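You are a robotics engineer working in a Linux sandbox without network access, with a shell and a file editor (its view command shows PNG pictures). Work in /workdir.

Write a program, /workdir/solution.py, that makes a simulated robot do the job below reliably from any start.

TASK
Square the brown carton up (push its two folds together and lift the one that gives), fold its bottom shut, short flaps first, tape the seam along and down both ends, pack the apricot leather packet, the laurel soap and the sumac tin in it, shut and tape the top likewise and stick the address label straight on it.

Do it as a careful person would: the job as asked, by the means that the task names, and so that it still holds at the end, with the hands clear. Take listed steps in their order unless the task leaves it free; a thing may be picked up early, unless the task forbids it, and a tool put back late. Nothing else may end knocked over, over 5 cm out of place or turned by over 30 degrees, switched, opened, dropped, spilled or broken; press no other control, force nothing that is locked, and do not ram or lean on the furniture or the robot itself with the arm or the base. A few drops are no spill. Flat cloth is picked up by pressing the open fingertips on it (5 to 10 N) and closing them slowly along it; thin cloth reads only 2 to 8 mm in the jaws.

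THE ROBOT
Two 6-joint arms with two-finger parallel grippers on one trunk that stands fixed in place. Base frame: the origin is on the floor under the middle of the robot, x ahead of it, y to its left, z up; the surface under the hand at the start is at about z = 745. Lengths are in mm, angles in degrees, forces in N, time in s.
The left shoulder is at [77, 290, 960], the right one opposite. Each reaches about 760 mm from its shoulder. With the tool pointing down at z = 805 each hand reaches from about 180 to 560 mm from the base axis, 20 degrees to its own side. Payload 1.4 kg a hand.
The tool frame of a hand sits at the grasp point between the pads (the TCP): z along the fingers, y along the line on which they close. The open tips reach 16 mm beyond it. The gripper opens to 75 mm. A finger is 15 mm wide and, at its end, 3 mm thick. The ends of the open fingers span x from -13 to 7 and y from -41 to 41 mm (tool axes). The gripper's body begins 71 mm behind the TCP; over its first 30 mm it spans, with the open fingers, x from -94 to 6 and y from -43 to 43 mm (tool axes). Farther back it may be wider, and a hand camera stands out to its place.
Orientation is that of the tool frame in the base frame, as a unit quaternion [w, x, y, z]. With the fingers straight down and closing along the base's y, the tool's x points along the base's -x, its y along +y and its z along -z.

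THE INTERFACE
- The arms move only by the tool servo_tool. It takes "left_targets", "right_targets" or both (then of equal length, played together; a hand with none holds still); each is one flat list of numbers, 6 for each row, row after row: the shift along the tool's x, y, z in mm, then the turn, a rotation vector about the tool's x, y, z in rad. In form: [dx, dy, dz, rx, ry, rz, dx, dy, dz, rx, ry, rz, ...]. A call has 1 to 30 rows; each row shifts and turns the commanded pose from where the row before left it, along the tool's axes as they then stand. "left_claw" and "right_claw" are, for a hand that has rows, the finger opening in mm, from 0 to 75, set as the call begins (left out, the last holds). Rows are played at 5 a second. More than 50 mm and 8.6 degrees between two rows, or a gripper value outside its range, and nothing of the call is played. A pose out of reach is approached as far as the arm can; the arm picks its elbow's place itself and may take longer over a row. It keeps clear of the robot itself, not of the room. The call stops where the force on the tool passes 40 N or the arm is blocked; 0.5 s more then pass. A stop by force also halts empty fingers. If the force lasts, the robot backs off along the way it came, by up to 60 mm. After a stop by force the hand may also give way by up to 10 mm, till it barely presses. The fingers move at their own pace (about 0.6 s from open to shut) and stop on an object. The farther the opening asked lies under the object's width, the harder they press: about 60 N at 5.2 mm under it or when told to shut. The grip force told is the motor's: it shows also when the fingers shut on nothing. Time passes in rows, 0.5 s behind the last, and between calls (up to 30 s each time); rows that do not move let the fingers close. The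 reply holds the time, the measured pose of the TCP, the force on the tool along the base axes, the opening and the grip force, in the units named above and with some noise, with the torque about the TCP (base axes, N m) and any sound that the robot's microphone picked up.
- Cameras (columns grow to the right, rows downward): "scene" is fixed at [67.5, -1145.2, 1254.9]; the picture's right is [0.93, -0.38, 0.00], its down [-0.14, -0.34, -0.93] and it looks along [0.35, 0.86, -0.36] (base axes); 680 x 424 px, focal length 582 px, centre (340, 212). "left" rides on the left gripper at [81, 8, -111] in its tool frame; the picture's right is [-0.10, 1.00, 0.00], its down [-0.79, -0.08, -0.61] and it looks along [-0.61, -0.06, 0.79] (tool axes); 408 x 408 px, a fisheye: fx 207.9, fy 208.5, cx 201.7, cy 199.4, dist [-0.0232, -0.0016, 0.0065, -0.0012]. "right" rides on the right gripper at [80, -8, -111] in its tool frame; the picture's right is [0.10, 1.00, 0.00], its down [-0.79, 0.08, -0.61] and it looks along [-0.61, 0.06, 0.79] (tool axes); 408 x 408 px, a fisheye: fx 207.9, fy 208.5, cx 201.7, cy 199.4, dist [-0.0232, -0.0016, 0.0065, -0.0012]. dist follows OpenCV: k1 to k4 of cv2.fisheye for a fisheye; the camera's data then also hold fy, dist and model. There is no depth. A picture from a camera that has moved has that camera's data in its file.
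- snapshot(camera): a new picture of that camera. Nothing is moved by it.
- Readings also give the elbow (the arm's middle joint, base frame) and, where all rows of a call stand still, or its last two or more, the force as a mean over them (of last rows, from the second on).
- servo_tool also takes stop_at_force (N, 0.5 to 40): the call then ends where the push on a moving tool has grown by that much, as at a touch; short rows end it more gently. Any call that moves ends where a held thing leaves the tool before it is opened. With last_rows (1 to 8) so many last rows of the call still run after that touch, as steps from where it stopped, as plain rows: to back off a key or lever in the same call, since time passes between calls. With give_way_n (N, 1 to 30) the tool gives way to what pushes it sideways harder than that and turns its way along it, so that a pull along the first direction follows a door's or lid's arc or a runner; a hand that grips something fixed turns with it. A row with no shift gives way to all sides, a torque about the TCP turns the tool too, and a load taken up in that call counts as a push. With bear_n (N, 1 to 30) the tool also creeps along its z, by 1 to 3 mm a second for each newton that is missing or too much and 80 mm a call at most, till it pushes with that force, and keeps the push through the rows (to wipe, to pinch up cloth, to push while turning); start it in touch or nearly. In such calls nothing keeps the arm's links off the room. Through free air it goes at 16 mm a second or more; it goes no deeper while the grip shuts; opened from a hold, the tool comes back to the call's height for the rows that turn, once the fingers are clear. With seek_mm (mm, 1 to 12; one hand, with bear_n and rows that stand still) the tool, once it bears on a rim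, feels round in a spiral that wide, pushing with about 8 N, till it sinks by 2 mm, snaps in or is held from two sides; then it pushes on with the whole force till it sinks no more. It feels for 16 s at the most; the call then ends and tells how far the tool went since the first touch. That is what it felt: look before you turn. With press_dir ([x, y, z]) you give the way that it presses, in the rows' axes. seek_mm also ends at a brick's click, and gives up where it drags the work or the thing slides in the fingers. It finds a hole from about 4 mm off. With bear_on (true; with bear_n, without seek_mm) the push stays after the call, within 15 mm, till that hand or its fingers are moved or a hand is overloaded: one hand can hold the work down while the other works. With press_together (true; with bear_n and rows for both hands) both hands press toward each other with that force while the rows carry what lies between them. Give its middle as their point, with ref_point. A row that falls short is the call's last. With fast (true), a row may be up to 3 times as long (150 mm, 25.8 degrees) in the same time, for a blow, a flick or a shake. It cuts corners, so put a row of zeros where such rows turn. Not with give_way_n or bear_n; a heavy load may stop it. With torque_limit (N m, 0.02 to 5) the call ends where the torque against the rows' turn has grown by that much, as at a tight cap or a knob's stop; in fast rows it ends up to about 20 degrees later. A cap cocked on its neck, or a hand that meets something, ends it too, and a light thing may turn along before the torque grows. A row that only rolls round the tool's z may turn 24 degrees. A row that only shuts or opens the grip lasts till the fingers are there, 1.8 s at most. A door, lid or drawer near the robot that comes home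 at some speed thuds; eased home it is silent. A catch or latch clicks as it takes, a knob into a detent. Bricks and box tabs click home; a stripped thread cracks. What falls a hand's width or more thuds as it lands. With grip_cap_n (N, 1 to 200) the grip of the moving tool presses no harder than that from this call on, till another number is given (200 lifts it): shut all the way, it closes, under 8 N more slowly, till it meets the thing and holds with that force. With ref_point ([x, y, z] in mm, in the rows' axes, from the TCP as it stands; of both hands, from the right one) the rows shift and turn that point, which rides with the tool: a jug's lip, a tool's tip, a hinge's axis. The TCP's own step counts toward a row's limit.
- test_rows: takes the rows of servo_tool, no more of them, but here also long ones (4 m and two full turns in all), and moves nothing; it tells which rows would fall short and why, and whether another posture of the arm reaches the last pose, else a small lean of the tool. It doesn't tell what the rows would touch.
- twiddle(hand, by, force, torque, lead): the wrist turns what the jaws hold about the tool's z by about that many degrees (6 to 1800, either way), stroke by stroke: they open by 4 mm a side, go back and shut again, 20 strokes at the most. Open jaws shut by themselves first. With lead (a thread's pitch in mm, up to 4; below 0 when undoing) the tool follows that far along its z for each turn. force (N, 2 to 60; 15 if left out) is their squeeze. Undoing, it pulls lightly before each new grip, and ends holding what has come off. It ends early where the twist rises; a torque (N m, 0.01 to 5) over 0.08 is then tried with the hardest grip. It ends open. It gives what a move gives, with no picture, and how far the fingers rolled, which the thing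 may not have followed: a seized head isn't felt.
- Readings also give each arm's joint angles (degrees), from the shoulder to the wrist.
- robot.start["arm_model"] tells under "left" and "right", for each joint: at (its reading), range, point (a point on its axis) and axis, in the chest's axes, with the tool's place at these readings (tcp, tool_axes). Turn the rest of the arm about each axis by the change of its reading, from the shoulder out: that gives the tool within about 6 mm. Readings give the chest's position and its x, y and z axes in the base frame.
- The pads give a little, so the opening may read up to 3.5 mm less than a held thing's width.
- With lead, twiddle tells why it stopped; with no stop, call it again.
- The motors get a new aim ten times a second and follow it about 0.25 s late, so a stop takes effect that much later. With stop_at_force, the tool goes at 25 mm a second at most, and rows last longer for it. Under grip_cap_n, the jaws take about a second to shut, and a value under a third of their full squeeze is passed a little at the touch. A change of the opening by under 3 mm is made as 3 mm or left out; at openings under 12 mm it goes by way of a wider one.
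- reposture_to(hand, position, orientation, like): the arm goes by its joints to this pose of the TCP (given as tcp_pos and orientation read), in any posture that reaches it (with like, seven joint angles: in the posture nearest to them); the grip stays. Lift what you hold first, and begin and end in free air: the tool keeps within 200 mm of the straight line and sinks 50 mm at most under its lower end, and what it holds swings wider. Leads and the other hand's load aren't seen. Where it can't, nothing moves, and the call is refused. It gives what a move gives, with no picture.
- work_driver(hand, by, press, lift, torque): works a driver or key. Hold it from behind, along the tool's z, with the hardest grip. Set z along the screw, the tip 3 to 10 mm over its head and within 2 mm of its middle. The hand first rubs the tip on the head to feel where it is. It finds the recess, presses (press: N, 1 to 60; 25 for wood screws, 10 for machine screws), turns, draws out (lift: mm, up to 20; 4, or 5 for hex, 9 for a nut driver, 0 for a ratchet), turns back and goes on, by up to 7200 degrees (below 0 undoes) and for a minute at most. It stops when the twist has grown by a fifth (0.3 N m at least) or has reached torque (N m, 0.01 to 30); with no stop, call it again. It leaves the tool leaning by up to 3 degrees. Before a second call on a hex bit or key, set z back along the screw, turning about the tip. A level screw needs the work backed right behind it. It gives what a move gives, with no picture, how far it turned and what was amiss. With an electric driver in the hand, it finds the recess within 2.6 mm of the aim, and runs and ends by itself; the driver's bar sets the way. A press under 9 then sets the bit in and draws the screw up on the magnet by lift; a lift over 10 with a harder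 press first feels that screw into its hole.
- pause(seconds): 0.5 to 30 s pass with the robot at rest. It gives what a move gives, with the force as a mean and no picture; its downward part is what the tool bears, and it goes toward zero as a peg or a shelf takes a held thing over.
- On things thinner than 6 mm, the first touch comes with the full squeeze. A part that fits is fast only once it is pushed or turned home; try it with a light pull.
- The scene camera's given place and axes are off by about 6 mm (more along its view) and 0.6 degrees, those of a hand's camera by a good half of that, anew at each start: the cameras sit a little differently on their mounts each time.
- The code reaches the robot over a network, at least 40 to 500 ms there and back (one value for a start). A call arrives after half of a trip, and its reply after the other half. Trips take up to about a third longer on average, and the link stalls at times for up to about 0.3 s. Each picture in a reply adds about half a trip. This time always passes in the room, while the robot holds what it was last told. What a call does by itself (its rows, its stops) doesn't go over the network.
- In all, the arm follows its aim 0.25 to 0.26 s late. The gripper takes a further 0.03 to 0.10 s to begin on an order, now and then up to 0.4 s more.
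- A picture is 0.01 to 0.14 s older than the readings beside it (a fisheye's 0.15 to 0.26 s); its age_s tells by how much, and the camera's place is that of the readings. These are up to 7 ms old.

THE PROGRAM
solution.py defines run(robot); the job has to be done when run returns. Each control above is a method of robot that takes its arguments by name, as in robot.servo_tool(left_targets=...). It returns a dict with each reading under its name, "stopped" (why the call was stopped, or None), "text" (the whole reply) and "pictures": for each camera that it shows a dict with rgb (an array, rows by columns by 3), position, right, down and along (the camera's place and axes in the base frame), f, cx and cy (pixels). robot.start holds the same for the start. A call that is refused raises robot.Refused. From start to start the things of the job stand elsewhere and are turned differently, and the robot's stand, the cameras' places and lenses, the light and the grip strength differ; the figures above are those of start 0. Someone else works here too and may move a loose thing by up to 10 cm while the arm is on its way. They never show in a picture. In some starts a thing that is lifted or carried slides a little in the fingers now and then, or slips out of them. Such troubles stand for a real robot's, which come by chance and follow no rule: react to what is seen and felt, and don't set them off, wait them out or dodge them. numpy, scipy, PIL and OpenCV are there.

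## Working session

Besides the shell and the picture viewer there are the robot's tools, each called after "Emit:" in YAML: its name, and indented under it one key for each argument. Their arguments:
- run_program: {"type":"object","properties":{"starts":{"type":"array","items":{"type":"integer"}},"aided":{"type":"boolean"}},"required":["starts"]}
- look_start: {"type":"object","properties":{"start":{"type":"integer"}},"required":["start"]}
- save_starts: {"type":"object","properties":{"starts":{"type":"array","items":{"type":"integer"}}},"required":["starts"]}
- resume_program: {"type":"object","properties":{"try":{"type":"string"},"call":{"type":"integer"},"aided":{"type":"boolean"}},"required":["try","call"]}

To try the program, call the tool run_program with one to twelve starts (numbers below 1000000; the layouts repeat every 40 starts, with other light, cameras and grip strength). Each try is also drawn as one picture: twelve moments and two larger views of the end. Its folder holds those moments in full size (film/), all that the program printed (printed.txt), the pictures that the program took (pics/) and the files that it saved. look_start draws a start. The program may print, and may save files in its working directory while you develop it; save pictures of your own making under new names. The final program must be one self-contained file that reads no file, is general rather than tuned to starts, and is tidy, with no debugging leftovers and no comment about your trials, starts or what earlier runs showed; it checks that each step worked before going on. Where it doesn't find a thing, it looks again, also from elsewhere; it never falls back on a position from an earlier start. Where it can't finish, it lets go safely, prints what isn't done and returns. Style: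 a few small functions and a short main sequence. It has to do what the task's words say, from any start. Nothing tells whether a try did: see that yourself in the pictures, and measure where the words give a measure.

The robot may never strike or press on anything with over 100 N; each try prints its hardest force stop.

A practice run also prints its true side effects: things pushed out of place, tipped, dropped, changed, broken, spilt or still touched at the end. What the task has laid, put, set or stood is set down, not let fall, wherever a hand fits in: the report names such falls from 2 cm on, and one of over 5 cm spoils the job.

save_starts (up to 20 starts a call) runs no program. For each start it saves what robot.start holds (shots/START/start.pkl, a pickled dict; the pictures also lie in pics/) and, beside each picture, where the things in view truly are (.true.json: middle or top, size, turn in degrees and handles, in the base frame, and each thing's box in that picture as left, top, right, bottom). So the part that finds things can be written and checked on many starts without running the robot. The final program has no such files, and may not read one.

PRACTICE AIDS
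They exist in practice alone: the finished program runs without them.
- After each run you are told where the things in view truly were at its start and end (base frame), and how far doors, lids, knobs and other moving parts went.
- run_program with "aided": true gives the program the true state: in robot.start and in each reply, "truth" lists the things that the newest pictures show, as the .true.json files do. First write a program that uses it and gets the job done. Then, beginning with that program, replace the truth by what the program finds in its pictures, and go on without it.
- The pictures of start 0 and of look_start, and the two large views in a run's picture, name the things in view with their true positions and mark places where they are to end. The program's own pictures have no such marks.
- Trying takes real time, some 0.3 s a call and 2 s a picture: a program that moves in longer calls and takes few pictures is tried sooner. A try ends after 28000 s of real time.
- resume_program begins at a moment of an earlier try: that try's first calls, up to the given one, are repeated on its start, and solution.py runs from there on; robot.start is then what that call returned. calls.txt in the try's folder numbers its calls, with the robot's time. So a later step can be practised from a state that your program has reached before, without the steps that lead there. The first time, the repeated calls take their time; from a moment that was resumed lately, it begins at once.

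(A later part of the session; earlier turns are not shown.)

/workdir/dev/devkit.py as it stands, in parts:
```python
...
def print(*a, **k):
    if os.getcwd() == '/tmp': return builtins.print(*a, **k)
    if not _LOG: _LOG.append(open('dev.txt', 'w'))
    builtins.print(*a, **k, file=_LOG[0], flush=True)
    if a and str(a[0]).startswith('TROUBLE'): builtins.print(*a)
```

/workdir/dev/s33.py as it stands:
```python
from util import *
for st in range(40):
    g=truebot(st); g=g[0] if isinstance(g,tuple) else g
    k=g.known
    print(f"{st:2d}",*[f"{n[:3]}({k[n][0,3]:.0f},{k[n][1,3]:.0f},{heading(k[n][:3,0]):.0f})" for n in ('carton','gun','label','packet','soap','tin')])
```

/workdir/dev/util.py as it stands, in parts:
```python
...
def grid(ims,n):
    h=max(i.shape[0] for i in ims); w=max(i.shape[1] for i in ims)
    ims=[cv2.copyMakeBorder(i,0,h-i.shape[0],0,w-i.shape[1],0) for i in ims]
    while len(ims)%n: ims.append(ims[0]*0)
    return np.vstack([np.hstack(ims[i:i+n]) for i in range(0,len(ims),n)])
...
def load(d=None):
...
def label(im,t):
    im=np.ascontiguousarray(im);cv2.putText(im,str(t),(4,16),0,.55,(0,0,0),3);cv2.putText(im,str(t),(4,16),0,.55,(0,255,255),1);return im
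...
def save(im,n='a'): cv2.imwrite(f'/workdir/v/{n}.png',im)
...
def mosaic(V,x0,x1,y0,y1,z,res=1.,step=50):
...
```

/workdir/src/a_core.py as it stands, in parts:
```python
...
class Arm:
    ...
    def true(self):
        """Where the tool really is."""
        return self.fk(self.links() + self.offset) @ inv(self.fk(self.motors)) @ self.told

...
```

```bash
cd /workdir/dev; cat > s42.py <<'E'
from util import *
ims=[]
for st in (12,13,3):
    V,_,_=load(f'082_start{st}')
    for v in [v for v in V if v.arm is None][-2:]:
        ims.append(label(cv2.resize(v.rgb[60:340,200:520,::-1],None,fx=1.6,fy=1.6,interpolation=cv2.INTER_CUBIC),f'{st} {v.n} {getattr(v,"tag","")}'))
save(grid(ims,3))
E
python3 s42.py
```

```text
(no output)
```

View /workdir/v/a.png

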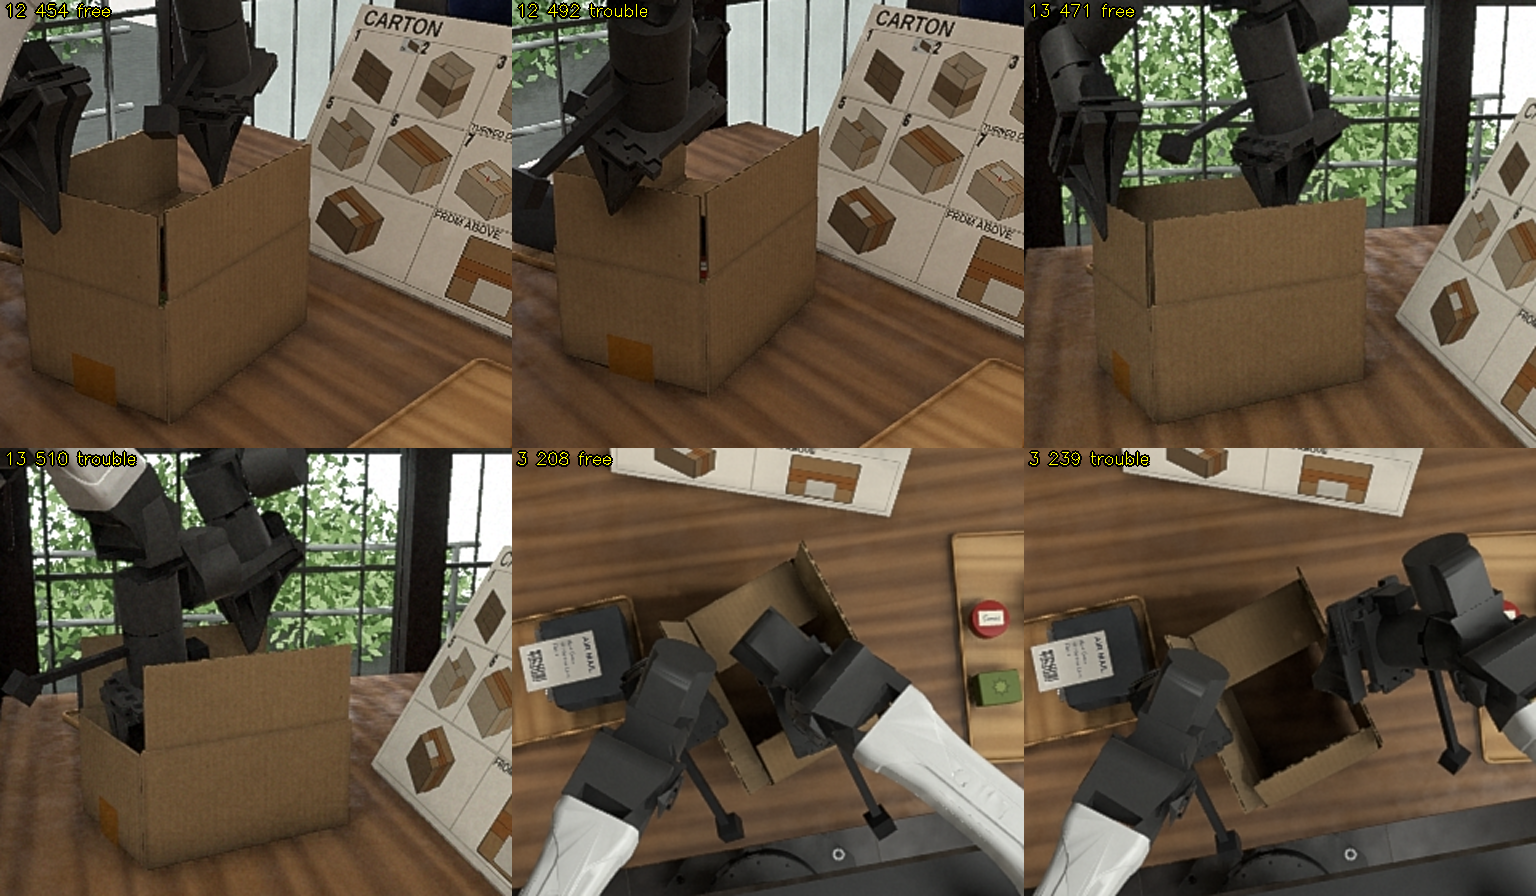

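```bash
cd /workdir; ls runs | tail -42 | tr '\n' ' '; for s in 2 14; do echo == $s; grep -n "checkpoint pack" -A26 runs/079_start$s/dev.txt | cut -c1-330; done; echo; for s in 2 12 13 14 18 31; do echo == $s; grep -n "checkpoint stand_up" -A8 runs/082_start$s/dev.txt | cut -c1-300 | tail -5; done
```

```text
070_start14 071_start14 072_start14 073_start14 074_start14 075_start14 076_start14 077_start14 078_start0 078_start14 078_start16 078_start18 078_start19 078_start2 078_start23 078_start27 078_start31 078_start4 078_start5 078_start6 079_start0 079_start12 079_start14 079_start18 079_start2 079_start23 079_start3 079_start7 080_start14 081_start14 082_start0 082_start12 082_start13 082_start14 082_start18 082_start2 082_start23 082_start3 082_start31 082_start7 083_start14 083_start2 == 2
182:checkpoint pack at call 437
183-437  l [382. 371. 999.] e[ 2.  3. -3.] a0 P[-0.4 -0.5  0.9] w61 r [ 341. -117. 1033.] e[-2. -0.  2.] a0 P[ 0.9  0.5 -1.1] w63
184-11:-5 27:-13 42:1 58:13 73:14 89:9 104:-1 120:-2 135:-3 151:-5 166:-6 166:-7 461 free l [512. -60. 801.] e[-3. -3. -4.] a1 P[-1.8  1.2  2.7] w2 r [481. -68. 907.] e[2. 1. 3.] a0 P[ 0.9  0.4 -2.8] w0
185-      soap[416 -31 765]y-165t0 C[ 446 -136  802]y-165t90 Ft0 Lt101 Rt3 acket[431 -97 762]y-166t0 c tin[471 -18 765]y-47t0
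186-13:6 27:7   call 475 STOP ['right hand out of reach, approached as far as the arm can: row 2 (row 2: the arm would meet the other arm; short by 3.0 mm and 0.0 degrees)']
187-TROUBLE the near flap does not fold ['fold_top', 'fold_short', 'bend', 'press']
188-476 trouble l [363. -72. 903.] e[ 2.  1. -1.] a1 P[-3.8 -1.3 -1.2] w3 r [345. -78. 905.] e[-14.  -4.  -0.] a3 P[ 5.5  1.7 -4.8] w0
189-      soap[419 -26 765]y-164t0 Bt2 C[ 452 -131  802]y-164t90 Rt32 acket[436 -92 762]y-165t0 c tin[473 -12 765]y-45t0
== 14
190:checkpoint pack at call 462
191-462  l [ 379.  368. 1003.] e[-1.  0. -0.] a0 P[-0.1  0.1  0.3] w60 r [ 380.  -94. 1059.] e[ 2. -0.  7.] a1 P[ 0.9  1.6 -4.5] w64
192-9:-5 25:-10 40:0 56:12 72:16 87:16 103:9 119:0 135:-12 150:-25 166:-34 166:-34 486 free l [466. -83. 788.] e[-37. -22. -17.] a7 P[ 4.2  0.1 -2. ] w3 r [484. -69. 910.] e[18.  4.  7.] a4 P[-2.  -0.1 -1.4] w0
193-      soap[400 -39 765]y-173t0 B92 C[ 421 -153  802]y-170t90 L88 Lt30 R88 Rt6 acket[ 408 -115  762]y-171t0 c tin[456 -35 765]y-51t0
194-12:5 26:1 41:6 56:7 70:8 85:13 100:-10 114:-13 129:-14 143:-3 158:2 158:-0 514 free l [354. -83. 812.] e[ 5. -5.  3.] a1 P[-0.4 -0.2 -1.4] w3 r [371. -77. 901.] e[-7. -5. -6.] a3 P[ 1.4  1.2 -1.7] w0
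195-      soap[416 -23 765]y-160t0 C[ 446 -137  803]y-166t90 Lt23 Rt83 acket[426 -95 763]y-158t0 c tin[473 -12 765]y-52t0
196-12:8 28:16 43:18 59:12 74:-3 90:-5 90:-5 529 free l [437. -50. 864.] e[-0. 18. -3.] a3 P[-0.1 -2.5 -1.6] w3 r [ 434. -110.  928.] e[  0. -27. -19.] a7 P[0.1 5.4 1.1] w28
197-      soap[411   2 765]y-162t0 Bt4 C[ 436 -114  803]y-168t90 Ft2 acket[417 -70 762]y-161t0 c tin[468  11 765]y-55t0
198-12:13 28:23 43:33 59:39 74:40 90:38 90:37 547 free l [406.  -5. 927.] e[-18.  30. -20.] a9 P[ 1.4 -3.2  3.4] w30 r [ 464. -149.  877.] e[15. -4. 20.] a3 P[ 0.   3.8 -8.5] w70
199-      soap[416 -47 768]y-123t2 Bt0 C[ 509 -121  803]y-128t88 Lt24 Rt86 acket[ 468 -101  764]y-123t2 c tin[460  -7 769]y-17t2
200-  call 549 STOP stopped in row 4 (right hand): the held thing left the tool; the commanded pose is now the measured one
201-TROUBLE what the right hand held has slipped out ['fold_top', 'fold_long', 'see_box', 'look_round', 'go', 'play', '<genexpr>', '_spy_send', 'send']
202-550 trouble l [412. -17. 934.] e[0. 0. 0.] a0 P[0. 0. 0.] w27 r [ 454. -217.  882.] e[0. 0. 0.] a0 P[0. 0. 0.] w70
203-      soap[424 -68 764]y-129t0 Bt-1 C[ 508 -149  802]y-134t90 Ft-6 Rt85 acket[ 470 -126  762]y-129t0 c tin[471 -33 765]y-23t0

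== 2
46-     C[ 399 -139  876]y14t90 Ft1 Lb2 Rb99
47-13:5/-7 26:-5/-4 41:-1/-2 56:-3/-4 71:-4/-4 86:-2/-4 101:-1/-1 116:1/-1 131:-3/2 146:-1/2 158:-2/0 158:-2/0 192 free l [314. -80. 880.] e[ 1. -0. -3.] a0 P[-0.2  0.5  0.5] w2 r [342. -75. 978.] e[ 0. -1. -2.] a1 P[-0.   0.1  0.5] w0
48-     B93 Bb-28 C[ 394 -139  876]y14t90 L87 Lb99 R87
49-13:2/-5 28:2/-4 43:2/-4 58:-2/-4 73:-5/-4 88:-4/-5 90:-2/-5 90:-2/-5 208 free l [394. -88. 939.] e[-0.  1. -3.] a0 P[-0.1  0.1  0.2] w2 r [ 388. -100. 1027.] e[ 2.  0. -0.] a0 P[ 0.1  0.4 -0.7] w50
50-     B92 Bt1 C[ 397 -137  876]y14t90 Fb53 L88 Lb94 R88
== 12
44-     B92 C[ 418 -153  876]y13t90 L88 Lb5 R88 Rb100
45-16:4/-8 30:-4/-5 45:-0/-5 60:-3/-5 75:-6/-5 90:-3/-3 105:-2/-1 120:-1/-0 135:-1/4 150:-3/2 158:-2/1 158:-2/2 178 free l [314. -84. 882.] e[ 1. -1. -2.] a0 P[-0.1  0.3  0.2] w3 r [342. -77. 978.] e[ 0.  0. -4.] a0 P[-0.3 -0.2  2.5] w0
46-     B93 Bb-25 Bt0 C[ 416 -153  877]y12t90 L87 Lb98 R87 Rb99
47-10:-2/-7 25:0/-6 40:5/-6 53:-2/-3 68:-6/-3 83:-6/-2 90:-5/-3 90:-4/-3 193 free l [394. -89. 940.] e[-0.  2. -3.] a0 P[ 0.1 -0.3 -0.3] w3 r [ 386. -103. 1029.] e[ 0. -1.  0.] a0 P[ 0.1  0.5 -0.7] w50
48-     B91 Bt2 C[ 419 -149  876]y12t90 Fb53 L89 Lb94 R89
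== 13
46-     B92 C[ 401 -150  876]y14t90 L88 Lb2 R88 Rb101
47-13:4/-6 28:-3/-6 43:1/-4 58:0/-4 73:-2/-5 88:-3/-4 103:-1/-1 118:0/-0 133:1/1 148:-4/1 158:-3/1 158:-3/1 193 free l [307. -84. 881.] e[-1. -1. -3.] a1 P[-0.   1.3  1.5] w2 r [337. -77. 981.] e[ 0. -0. -1.] a0 P[ 0.2  0.2 -0.4] w0
48-     B93 Bb-28 C[ 394 -153  877]y12t90 L87 Lb100 R87
49-13:3/-7 28:6/-7 41:2/-6 56:0/-6 71:-4/-7 86:-6/-8 90:-2/-8 90:-2/-8 209 free l [388. -90. 938.] e[-2.  2. -4.] a1 P[0.  0.2 0.4] w2 r [ 383. -104. 1026.] e[ 1. -1. -2.] a0 P[-0.1  0.6 -0.4] w50
50-     B91 Bb-27 Bt2 C[ 397 -150  876]y12t90 Fb53 L89 Lb95 R89
== 14
46-     B92 C[ 418 -140  877]y14t90 L88 Lb2 R88 Rb99
47-14:9/-6 23:-1/-7 38:-3/-3 53:-2/-5 68:-1/-6 83:-2/-7 98:-2/-4 113:-2/-3 128:-2/1 143:-2/2 158:-4/2 158:-3/2 158:-2/2 194 free l [317. -83. 884.] e[ 1. -2. -0.] a0 P[-0.1  0.9  0.6] w3 r [342. -76. 982.] e[-2. -0. -0.] a0 P[0.1 0.1 0.6] w0
48-     B93 Bb-30 C[ 413 -142  876]y13t90 L87 Lb98 R87
49-10:2/-6 25:7/-6 37:4/-6 51:2/-7 66:-4/-7 81:-8/-8 90:-1/-9 90:-2/-9 210 free l [395. -89. 942.] e[-1.  1. -1.] a0 P[0.  0.1 0.3] w3 r [ 384. -100. 1027.] e[-4.  0. -2.] a0 P[-0.4 -1.2  1.3] w50
50-     Bb-29 Bt2 C[ 412 -138  877]y13t90 Fb53 Lb93
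== 18
46-     B92 C[ 413 -142  877]y13t90 L88 Lb3 R88 Rb98
47-14:3/-6 29:-3/-6 44:2/-5 59:0/-5 74:-2/-5 89:-1/-3 104:-1/-2 119:-0/-1 134:0/2 149:-3/1 158:-3/1 158:-3/2 194 free l [316. -83. 883.] e[ 4. -1. -0.] a0 P[-0.2 -0.4 -0.7] w3 r [341. -77. 980.] e[ 0. -1. -1.] a0 P[-0.   0.1  0.3] w0
48-     B93 Bb-25 C[ 414 -141  876]y13t90 L87 Lb98 R87
49-11:0/-4 26:3/-4 41:4/-4 55:-3/-3 70:-5/-3 85:-6/-4 90:-3/-4 90:-3/-4 211 free l [395. -91. 942.] e[ 2. -0. -0.] a0 P[ 0.2 -0.5 -0.7] w3 r [ 385. -103. 1026.] e[-0. -1. -2.] a0 P[-0.3 -0.1  0.2] w50
50-     B92 Bt1 C[ 415 -139  876]y13t90 Fb53 Ft0 L88 Lb96 R88
== 31
47-     B92 C[ 408 -156  876]y12t90 L88 Lb2 R88 Rb97
48-13:7/-7 25:-4/-2 40:-2/-2 55:-2/-4 70:-2/-5 85:-3/-5 100:-2/-3 115:-1/-1 130:-1/3 145:-3/1 158:-3/2 158:-2/2 196 free l [311. -83. 882.] e[ 1. -2.  1.] a1 P[-0.1  0.4  0. ] w3 r [341. -75. 978.] e[ 2.  0. -1.] a0 P[-0.1  0.3 -1.2] w0
49-     B93 Bb-28 C[ 405 -158  876]y11t90 L87 Lb97 R87
50-9:3/-4 24:5/-5 38:1/-5 53:-1/-6 68:-4/-8 83:-6/-9 90:-1/-9 90:-1/-9 212 free l [392. -90. 939.] e[ 0.  2. -1.] a0 P[ 0.4 -1.2 -1.1] w3 r [ 387. -102. 1026.] e[ 2.  0. -0.] a0 P[-0.   0.5 -0.4] w50
51-     B92 Bb-27 Bt2 C[ 405 -155  876]y10t90 Fb53 L88 Lb94 R88
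```

```bash
cd /workdir/dev; cat s35.py; python3 s33.py 2>&1 | cut -c1-170
```

```text
from util import *
def plan(st,f=.4):
    im=np.full((int(700*f),int(1400*f),3),255,np.uint8)
    def px(p): p=np.atleast_2d(p); return np.column_stack([(700-p[:,1])*f,(850-p[:,0])*f]).astype(np.int32)
    def rect(T,a,b,col): cv2.polylines(im,[px(at(T,[[a/2,b/2,0],[-a/2,b/2,0],[-a/2,-b/2,0],[a/2,-b/2,0]]))],True,col,1,cv2.LINE_AA)
    for y in range(-600,700,100): cv2.line(im,*map(tuple,px([[150,y],[850,y]]).tolist()),(225,225,225) if y else (170,170,170))
    for x in range(200,900,100): cv2.line(im,*map(tuple,px([[x,-700],[x,700]]).tolist()),(225,225,225))
    for n,t in truth(st).items():
        if 'tray' in n: rect(pose([*(np.array(t.get('centre',t.get('top'))[:2])-[12,0]),0],rz(t['yaw'])),*t['size'][:2],(200,120,0))
    g=truebot(st); g=g[0] if isinstance(g,tuple) else g
    for n,parts in g.room.items():
        if n in('table','trunk','wall'): continue
        for P,h in parts: rect(P,2*h[0],2*h[1],dict(carton=(40,90,150),trays=(230,200,200),gun=(0,0,220)).get(n,(0,0,0)))
    rect(pose([437,-70,0],rz(14)),227,157,(0,170,0)); rect(pose([385,-78,0],rz(14)),227,157,(0,170,0))
    return label(im,st)
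if __name__=='__main__': save(grid([plan(s) for s in map(int,sys.argv[1:])],3))
 0 car(388,-17,-79) gun(441,-467,12) lab(461,246,-177) pac(453,384,-177) soa(331,-368,-74) tin(428,-346,-78)
 1 car(438,102,-90) gun(452,-327,4) lab(364,433,69) pac(493,384,69) soa(357,-213,-82) tin(456,-204,-86)
 2 car(407,-53,-91) gun(381,-507,5) lab(424,240,-106) pac(291,278,-106) soa(284,-395,-81) tin(384,-386,-85)
 3 car(412,-14,-106) gun(428,-493,-7) lab(488,230,-177) pac(481,368,-177) soa(356,-363,-93) tin(455,-374,-97)
 4 car(438,-17,-103) gun(451,-458,-6) lab(478,286,-79) pac(342,259,-79) soa(377,-330,-92) tin(476,-339,-96)
 5 car(438,-47,-82) gun(433,-485,-2) lab(613,275,-98) pac(477,293,-98) soa(350,-362,-88) tin(450,-364,-92)
 6 car(364,-69,-107) gun(370,-531,0) lab(579,300,-80) pac(443,277,-80) soa(283,-411,-86) tin(383,-409,-90)
 7 car(436,-18,-90) gun(499,-439,1) lab(323,285,172) pac(342,422,172) soa(410,-321,-85) tin(510,-317,-89)
 8 car(385,1,-77) gun(337,-410,-157) lab(279,319,84) pac(417,305,84) soa(463,-489,117) tin(371,-529,113)
 9 car(517,141,-89) gun(478,-242,178) lab(619,465,-72) pac(488,423,-72) soa(560,-366,92) tin(460,-364,88)
10 car(414,-15,-93) gun(493,-445,-4) lab(323,330,125) pac(436,409,125) soa(415,-319,-90) tin(515,-324,-94)
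11 car(443,123,-103) gun(459,-245,164) lab(668,429,-94) pac(531,440,-94) soa(510,-385,78) tin(413,-359,74)
12 car(492,-29,-87) gun(481,-461,4) lab(480,252,-163) pac(441,384,-163) soa(386,-347,-82) tin(486,-338,-86)
13 car(431,-5,-108) gun(426,-472,2) lab(415,278,111) pac(543,328,111) soa(335,-355,-84) tin(434,-349,-88)
14 car(484,-24,-90) gun(426,-488,-4) lab(415,255,-170) pac(390,390,-170) soa(348,-362,-90) tin(448,-366,-94)
15 car(431,-46,-96) gun(450,-492,-6) lab(469,239,176) pac(479,377,176) soa(376,-364,-92) tin(475,-372,-96)
16 car(484,-35,-102) gun(465,-485,-13) lab(442,330,25) pac(500,205,25) soa(407,-349,-99) tin(505,-369,-103)
17 car(447,-9,-114) gun(426,-488,-3) lab(599,296,-79) pac(463,269,-79) soa(345,-364,-89) tin(445,-367,-93)
18 car(438,2,-90) gun(470,-423,-2) lab(490,279,-90) pac(352,280,-90) soa(387,-300,-88) tin(487,-301,-92)
19 car(388,-22,-67) gun(472,-493,1) lab(358,342,-5) pac(346,205,-5) soa(383,-375,-85) tin(483,-371,-89)
20 car(429,-35,-94) gun(426,-465,1) lab(446,265,-135) pac(348,362,-135) soa(337,-347,-85) tin(437,-343,-89)
21 car(473,213,-115) gun(422,-163,172) lab(535,541,102) pac(670,570,102) soa(492,-294,86) tin(393,-283,82)
22 car(461,-37,-96) gun(435,-482,-9) lab(383,260,135) pac(482,357,135) soa(368,-350,-95) tin(467,-363,-99)
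23 car(432,-58,-118) gun(407,-508,-8) lab(364,242,94) pac(502,251,94) soa(338,-377,-94) tin(438,-388,-98)
24 car(493,-19,-70) gun(417,-480,-1) lab(440,340,-15) pac(403,207,-15) soa(332,-358,-87) tin(432,-357,-91)
25 car(407,-40,-80) gun(415,-496,-6) lab(399,290,81) pac(535,269,81) soa(341,-368,-92) tin(440,-376,-96)
26 car(438,2,-90) gun(445,-447,-7) lab(519,255,-157) pac(465,382,-157) soa(373,-317,-93) tin(473,-326,-97)
27 car(379,0,-100) gun(463,-456,7) lab(608,300,-88) pac(471,296,-88) soa(362,-347,-79) tin(461,-333,-83)
28 car(466,-11,-85) gun(477,-462,16) lab(369,271,92) pac(506,276,92) soa(360,-371,-70) tin(455,-342,-74)
29 car(426,-46,-104) gun(491,-506,-7) lab(457,314,79) pac(592,288,79) soa(419,-376,-93) tin(519,-386,-97)
30 car(382,-5,-79) gun(463,-461,7) lab(582,292,-94) pac(444,301,-94) soa(362,-352,-79) tin(461,-338,-83)
31 car(445,-12,-97) gun(442,-445,-7) lab(367,342,-15) pac(330,209,-15) soa(371,-315,-93) tin(470,-325,-97)
32 car(415,2,-85) gun(480,-467,8) lab(431,329,1) pac(434,192,1) soa(377,-360,-78) tin(476,-344,-82)
33 car(485,83,-82) gun(442,-383,-12) lab(625,397,-94) pac(487,406,-94) soa(382,-248,-98) tin(480,-268,-102)
34 car(462,-13,-68) gun(513,-484,8) lab(485,326,-58) pac(367,254,-58) soa(410,-377,-78) tin(509,-360,-82)
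35 car(561,169,-116) gun(483,-234,179) lab(533,527,-50) pac(427,438,-50) soa(567,-356,93) tin(467,-356,89)
36 car(428,-5,-92) gun(458,-431,-2) lab(570,320,-67) pac(444,265,-67) soa(375,-308,-88) tin(475,-309,-92)
37 car(461,238,-88) gun(410,-126,-175) lab(566,546,-78) pac(431,517,-78) soa(506,-239,99) tin(406,-250,95)
38 car(382,-47,-87) gun(500,-488,-1) lab(437,301,99) pac(573,323,99) soa(416,-367,-87) tin(516,-366,-91)
39 car(437,-39,-96) gun(432,-485,1) lab(492,292,90) pac(630,292,90) soa(343,-367,-85) tin(443,-362,-89)
```

```bash
cd /workdir/dev; python3 s35.py 1 33 8 9 11 35 21 37 23
```

```text
(no output)
```

View /workdir/v/a.png

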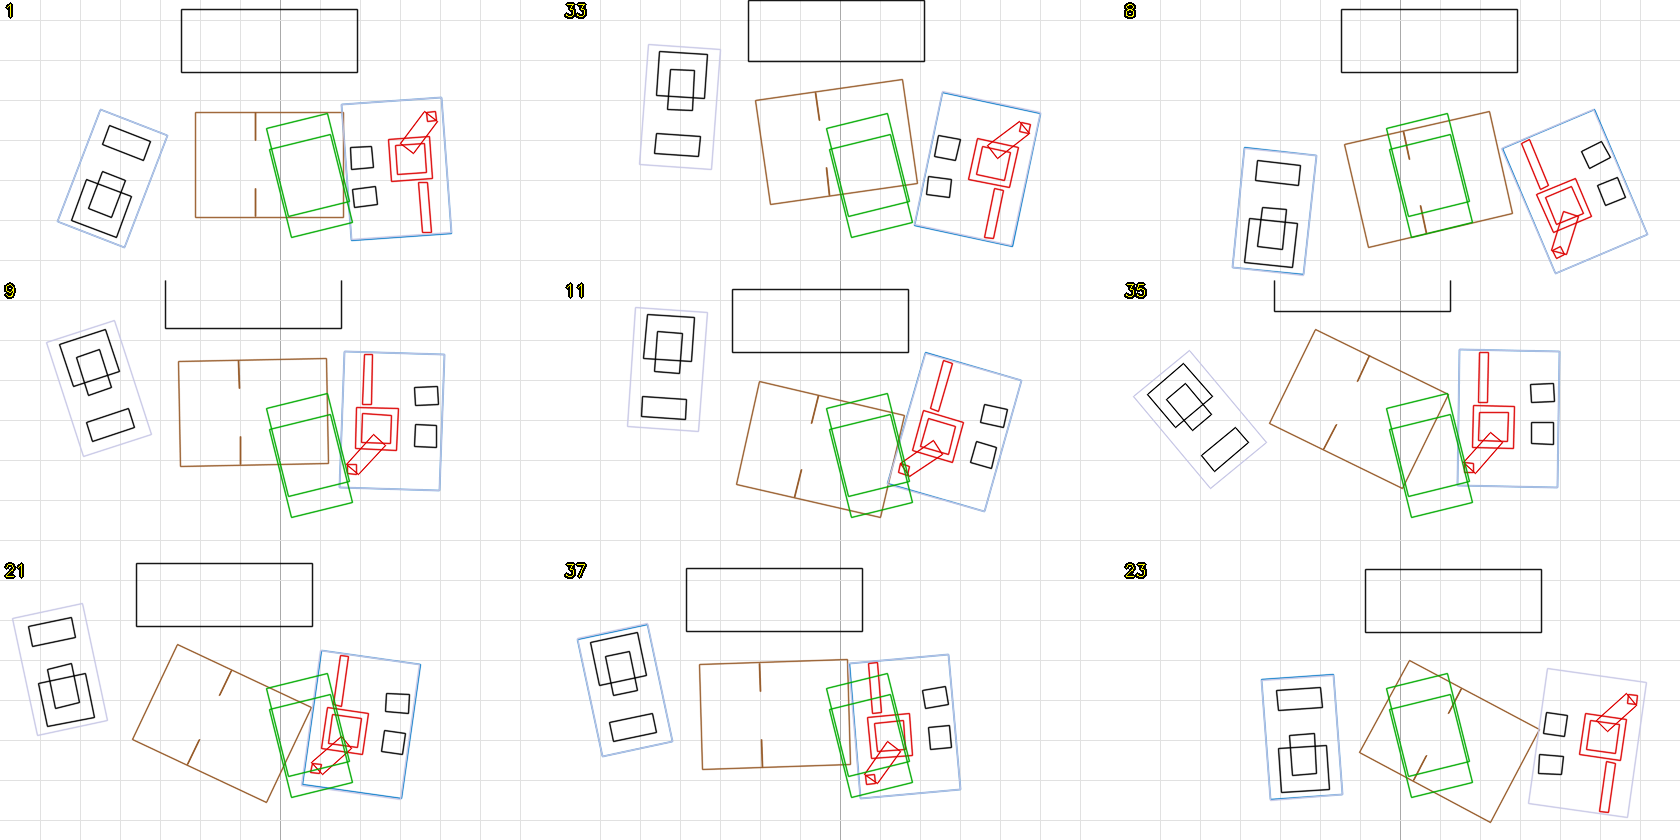

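```bash
cd /workdir; python3 - <<'E'
import json,glob
for st in (37,14):
  T={}
  for f in glob.glob(f'shots/{st}/pics/*.true.json'):
    for t in json.load(open(f))['things']: T[t['name']]=t
  for n,t in T.items():
    if 'flap' not in n and 'wall' not in n: print(st,{k:v for k,v in t.items() if k!='box'})
E
grep -h -i "tray" runs/*/printed.txt | head -5; ls runs/082_start2; ls shots/37/pics
```

```text
37 {'name': 'apricot leather packet', 'centre': [443.0, 517.0, 760.0], 'size': [110.0, 50.0, 20.0], 'yaw': -78.0, 'tilt': 0, 'foot_top_z': [750.0, 770.0]}
37 {'name': 'brown carton inside', 'top': [423.0, 236.0, 823.0], 'size': [208.0, 138.0], 'yaw': -88.0}
37 {'name': 'laurel soap', 'centre': [518.0, -239.0, 766.0], 'size': [58.0, 46.0, 32.0], 'yaw': 99.0, 'tilt': 0, 'foot_top_z': [750.0, 782.0]}
37 {'name': 'sumac tin', 'centre': [418.0, -250.0, 763.0], 'size': [54.0, 54.0, 26.0], 'yaw': 95.0, 'tilt': 0, 'foot_top_z': [750.0, 776.0]}
37 {'name': 'address label', 'centre': [578.0, 546.0, 825.0], 'size': [62.0, 100.0, 0.0], 'yaw': -78.0, 'tilt': 0, 'foot_top_z': [824.0, 826.0]}
37 {'name': 'tape gun tray', 'centre': [446.0, -162.0, 751.0], 'size': [250.0, 340.0, 12.0], 'yaw': 95.0, 'tilt': 0, 'foot_top_z': [745.0, 757.0]}
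37 {'name': 'red tape gun', 'centre': [444.0, -117.0, 779.0], 'size': [307.0, 125.0, 58.0], 'yaw': -175.0, 'tilt': 0, 'foot_top_z': [750.0, 808.0], 'handles': [[535.0, -92.0, 779.0]]}
37 {'name': 'label tray', 'centre': [536.0, 537.0, 751.0], 'size': [180.0, 300.0, 12.0], 'yaw': -78.0, 'tilt': 0, 'foot_top_z': [745.0, 757.0]}
14 {'name': 'apricot leather packet', 'centre': [402.0, 390.0, 760.0], 'size': [110.0, 50.0, 20.0], 'yaw': -170.0, 'tilt': 0, 'foot_top_z': [750.0, 770.0]}
14 {'name': 'brown carton inside', 'top': [446.0, -24.0, 823.0], 'size': [208.0, 138.0], 'yaw': -90.0}
14 {'name': 'laurel soap', 'centre': [360.0, -362.0, 766.0], 'size': [58.0, 46.0, 32.0], 'yaw': -90.0, 'tilt': 0, 'foot_top_z': [750.0, 782.0]}
14 {'name': 'sumac tin', 'centre': [460.0, -366.0, 763.0], 'size': [54.0, 54.0, 26.0], 'yaw': -94.0, 'tilt': 0, 'foot_top_z': [750.0, 776.0]}
14 {'name': 'address label', 'centre': [427.0, 255.0, 825.0], 'size': [62.0, 100.0, 0.0], 'yaw': -170.0, 'tilt': 0, 'foot_top_z': [824.0, 826.0]}
14 {'name': 'label feeder', 'centre': [433.0, 222.0, 787.0], 'size': [120.0, 118.0, 75.0], 'yaw': -170.0, 'tilt': 0, 'foot_top_z': [750.0, 825.0]}
14 {'name': 'label tray', 'centre': [420.0, 297.0, 751.0], 'size': [180.0, 300.0, 12.0], 'yaw': -170.0, 'tilt': 0, 'foot_top_z': [745.0, 757.0]}
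{'name': 'tape gun tray', 'centre': [420.0, -449.0, 751.0], 'size': [250.0, 340.0, 12.0], 'yaw': -94.0, 'tilt': 0, 'foot_top_z': [745.0, 757.0]}
    elif n == '' or 'tray' not in n and n != 'inside': k, s = n[-5:] or 'C', f"{np.array(t['centre']).astype(int)}y{t['yaw']:.0f}t{t.get('tilt')}"
calls.txt
ck_crack_open.pkl
ck_fold_bottom.pkl
ck_fold_top.pkl
ck_inspect.pkl
ck_lay_out.pkl
ck_pack.pkl
ck_push_folds.pkl
ck_stand_up.pkl
ck_stick_label.pkl
ck_survey.pkl
ck_tape_bottom.pkl
ck_tape_top.pkl
ck_turn_over.pkl
dev.txt
film
film.png
fits.pkl
log.pkl
pics
printed.txt
solution.py
000_left.json
000_left.png
000_left.true.json
000_right.json
000_right.png
000_right.true.json
000_scene.json
000_scene.png
000_scene.true.json
```

```bash
cd /workdir/dev; cat > s42.py <<'E'
from util import *
ims=[]
for st in (37,21,9,1,35,8):
    V,arms,_=load(f'043_start{st}'); H=[v for v in V if v.arm][:24]
    ims.append(label(mosaic(H,100,850,-850,750,745,res=2.,step=100),st))
save(grid(ims,2))
E
python3 s42.py
```

```text
(no output)
```

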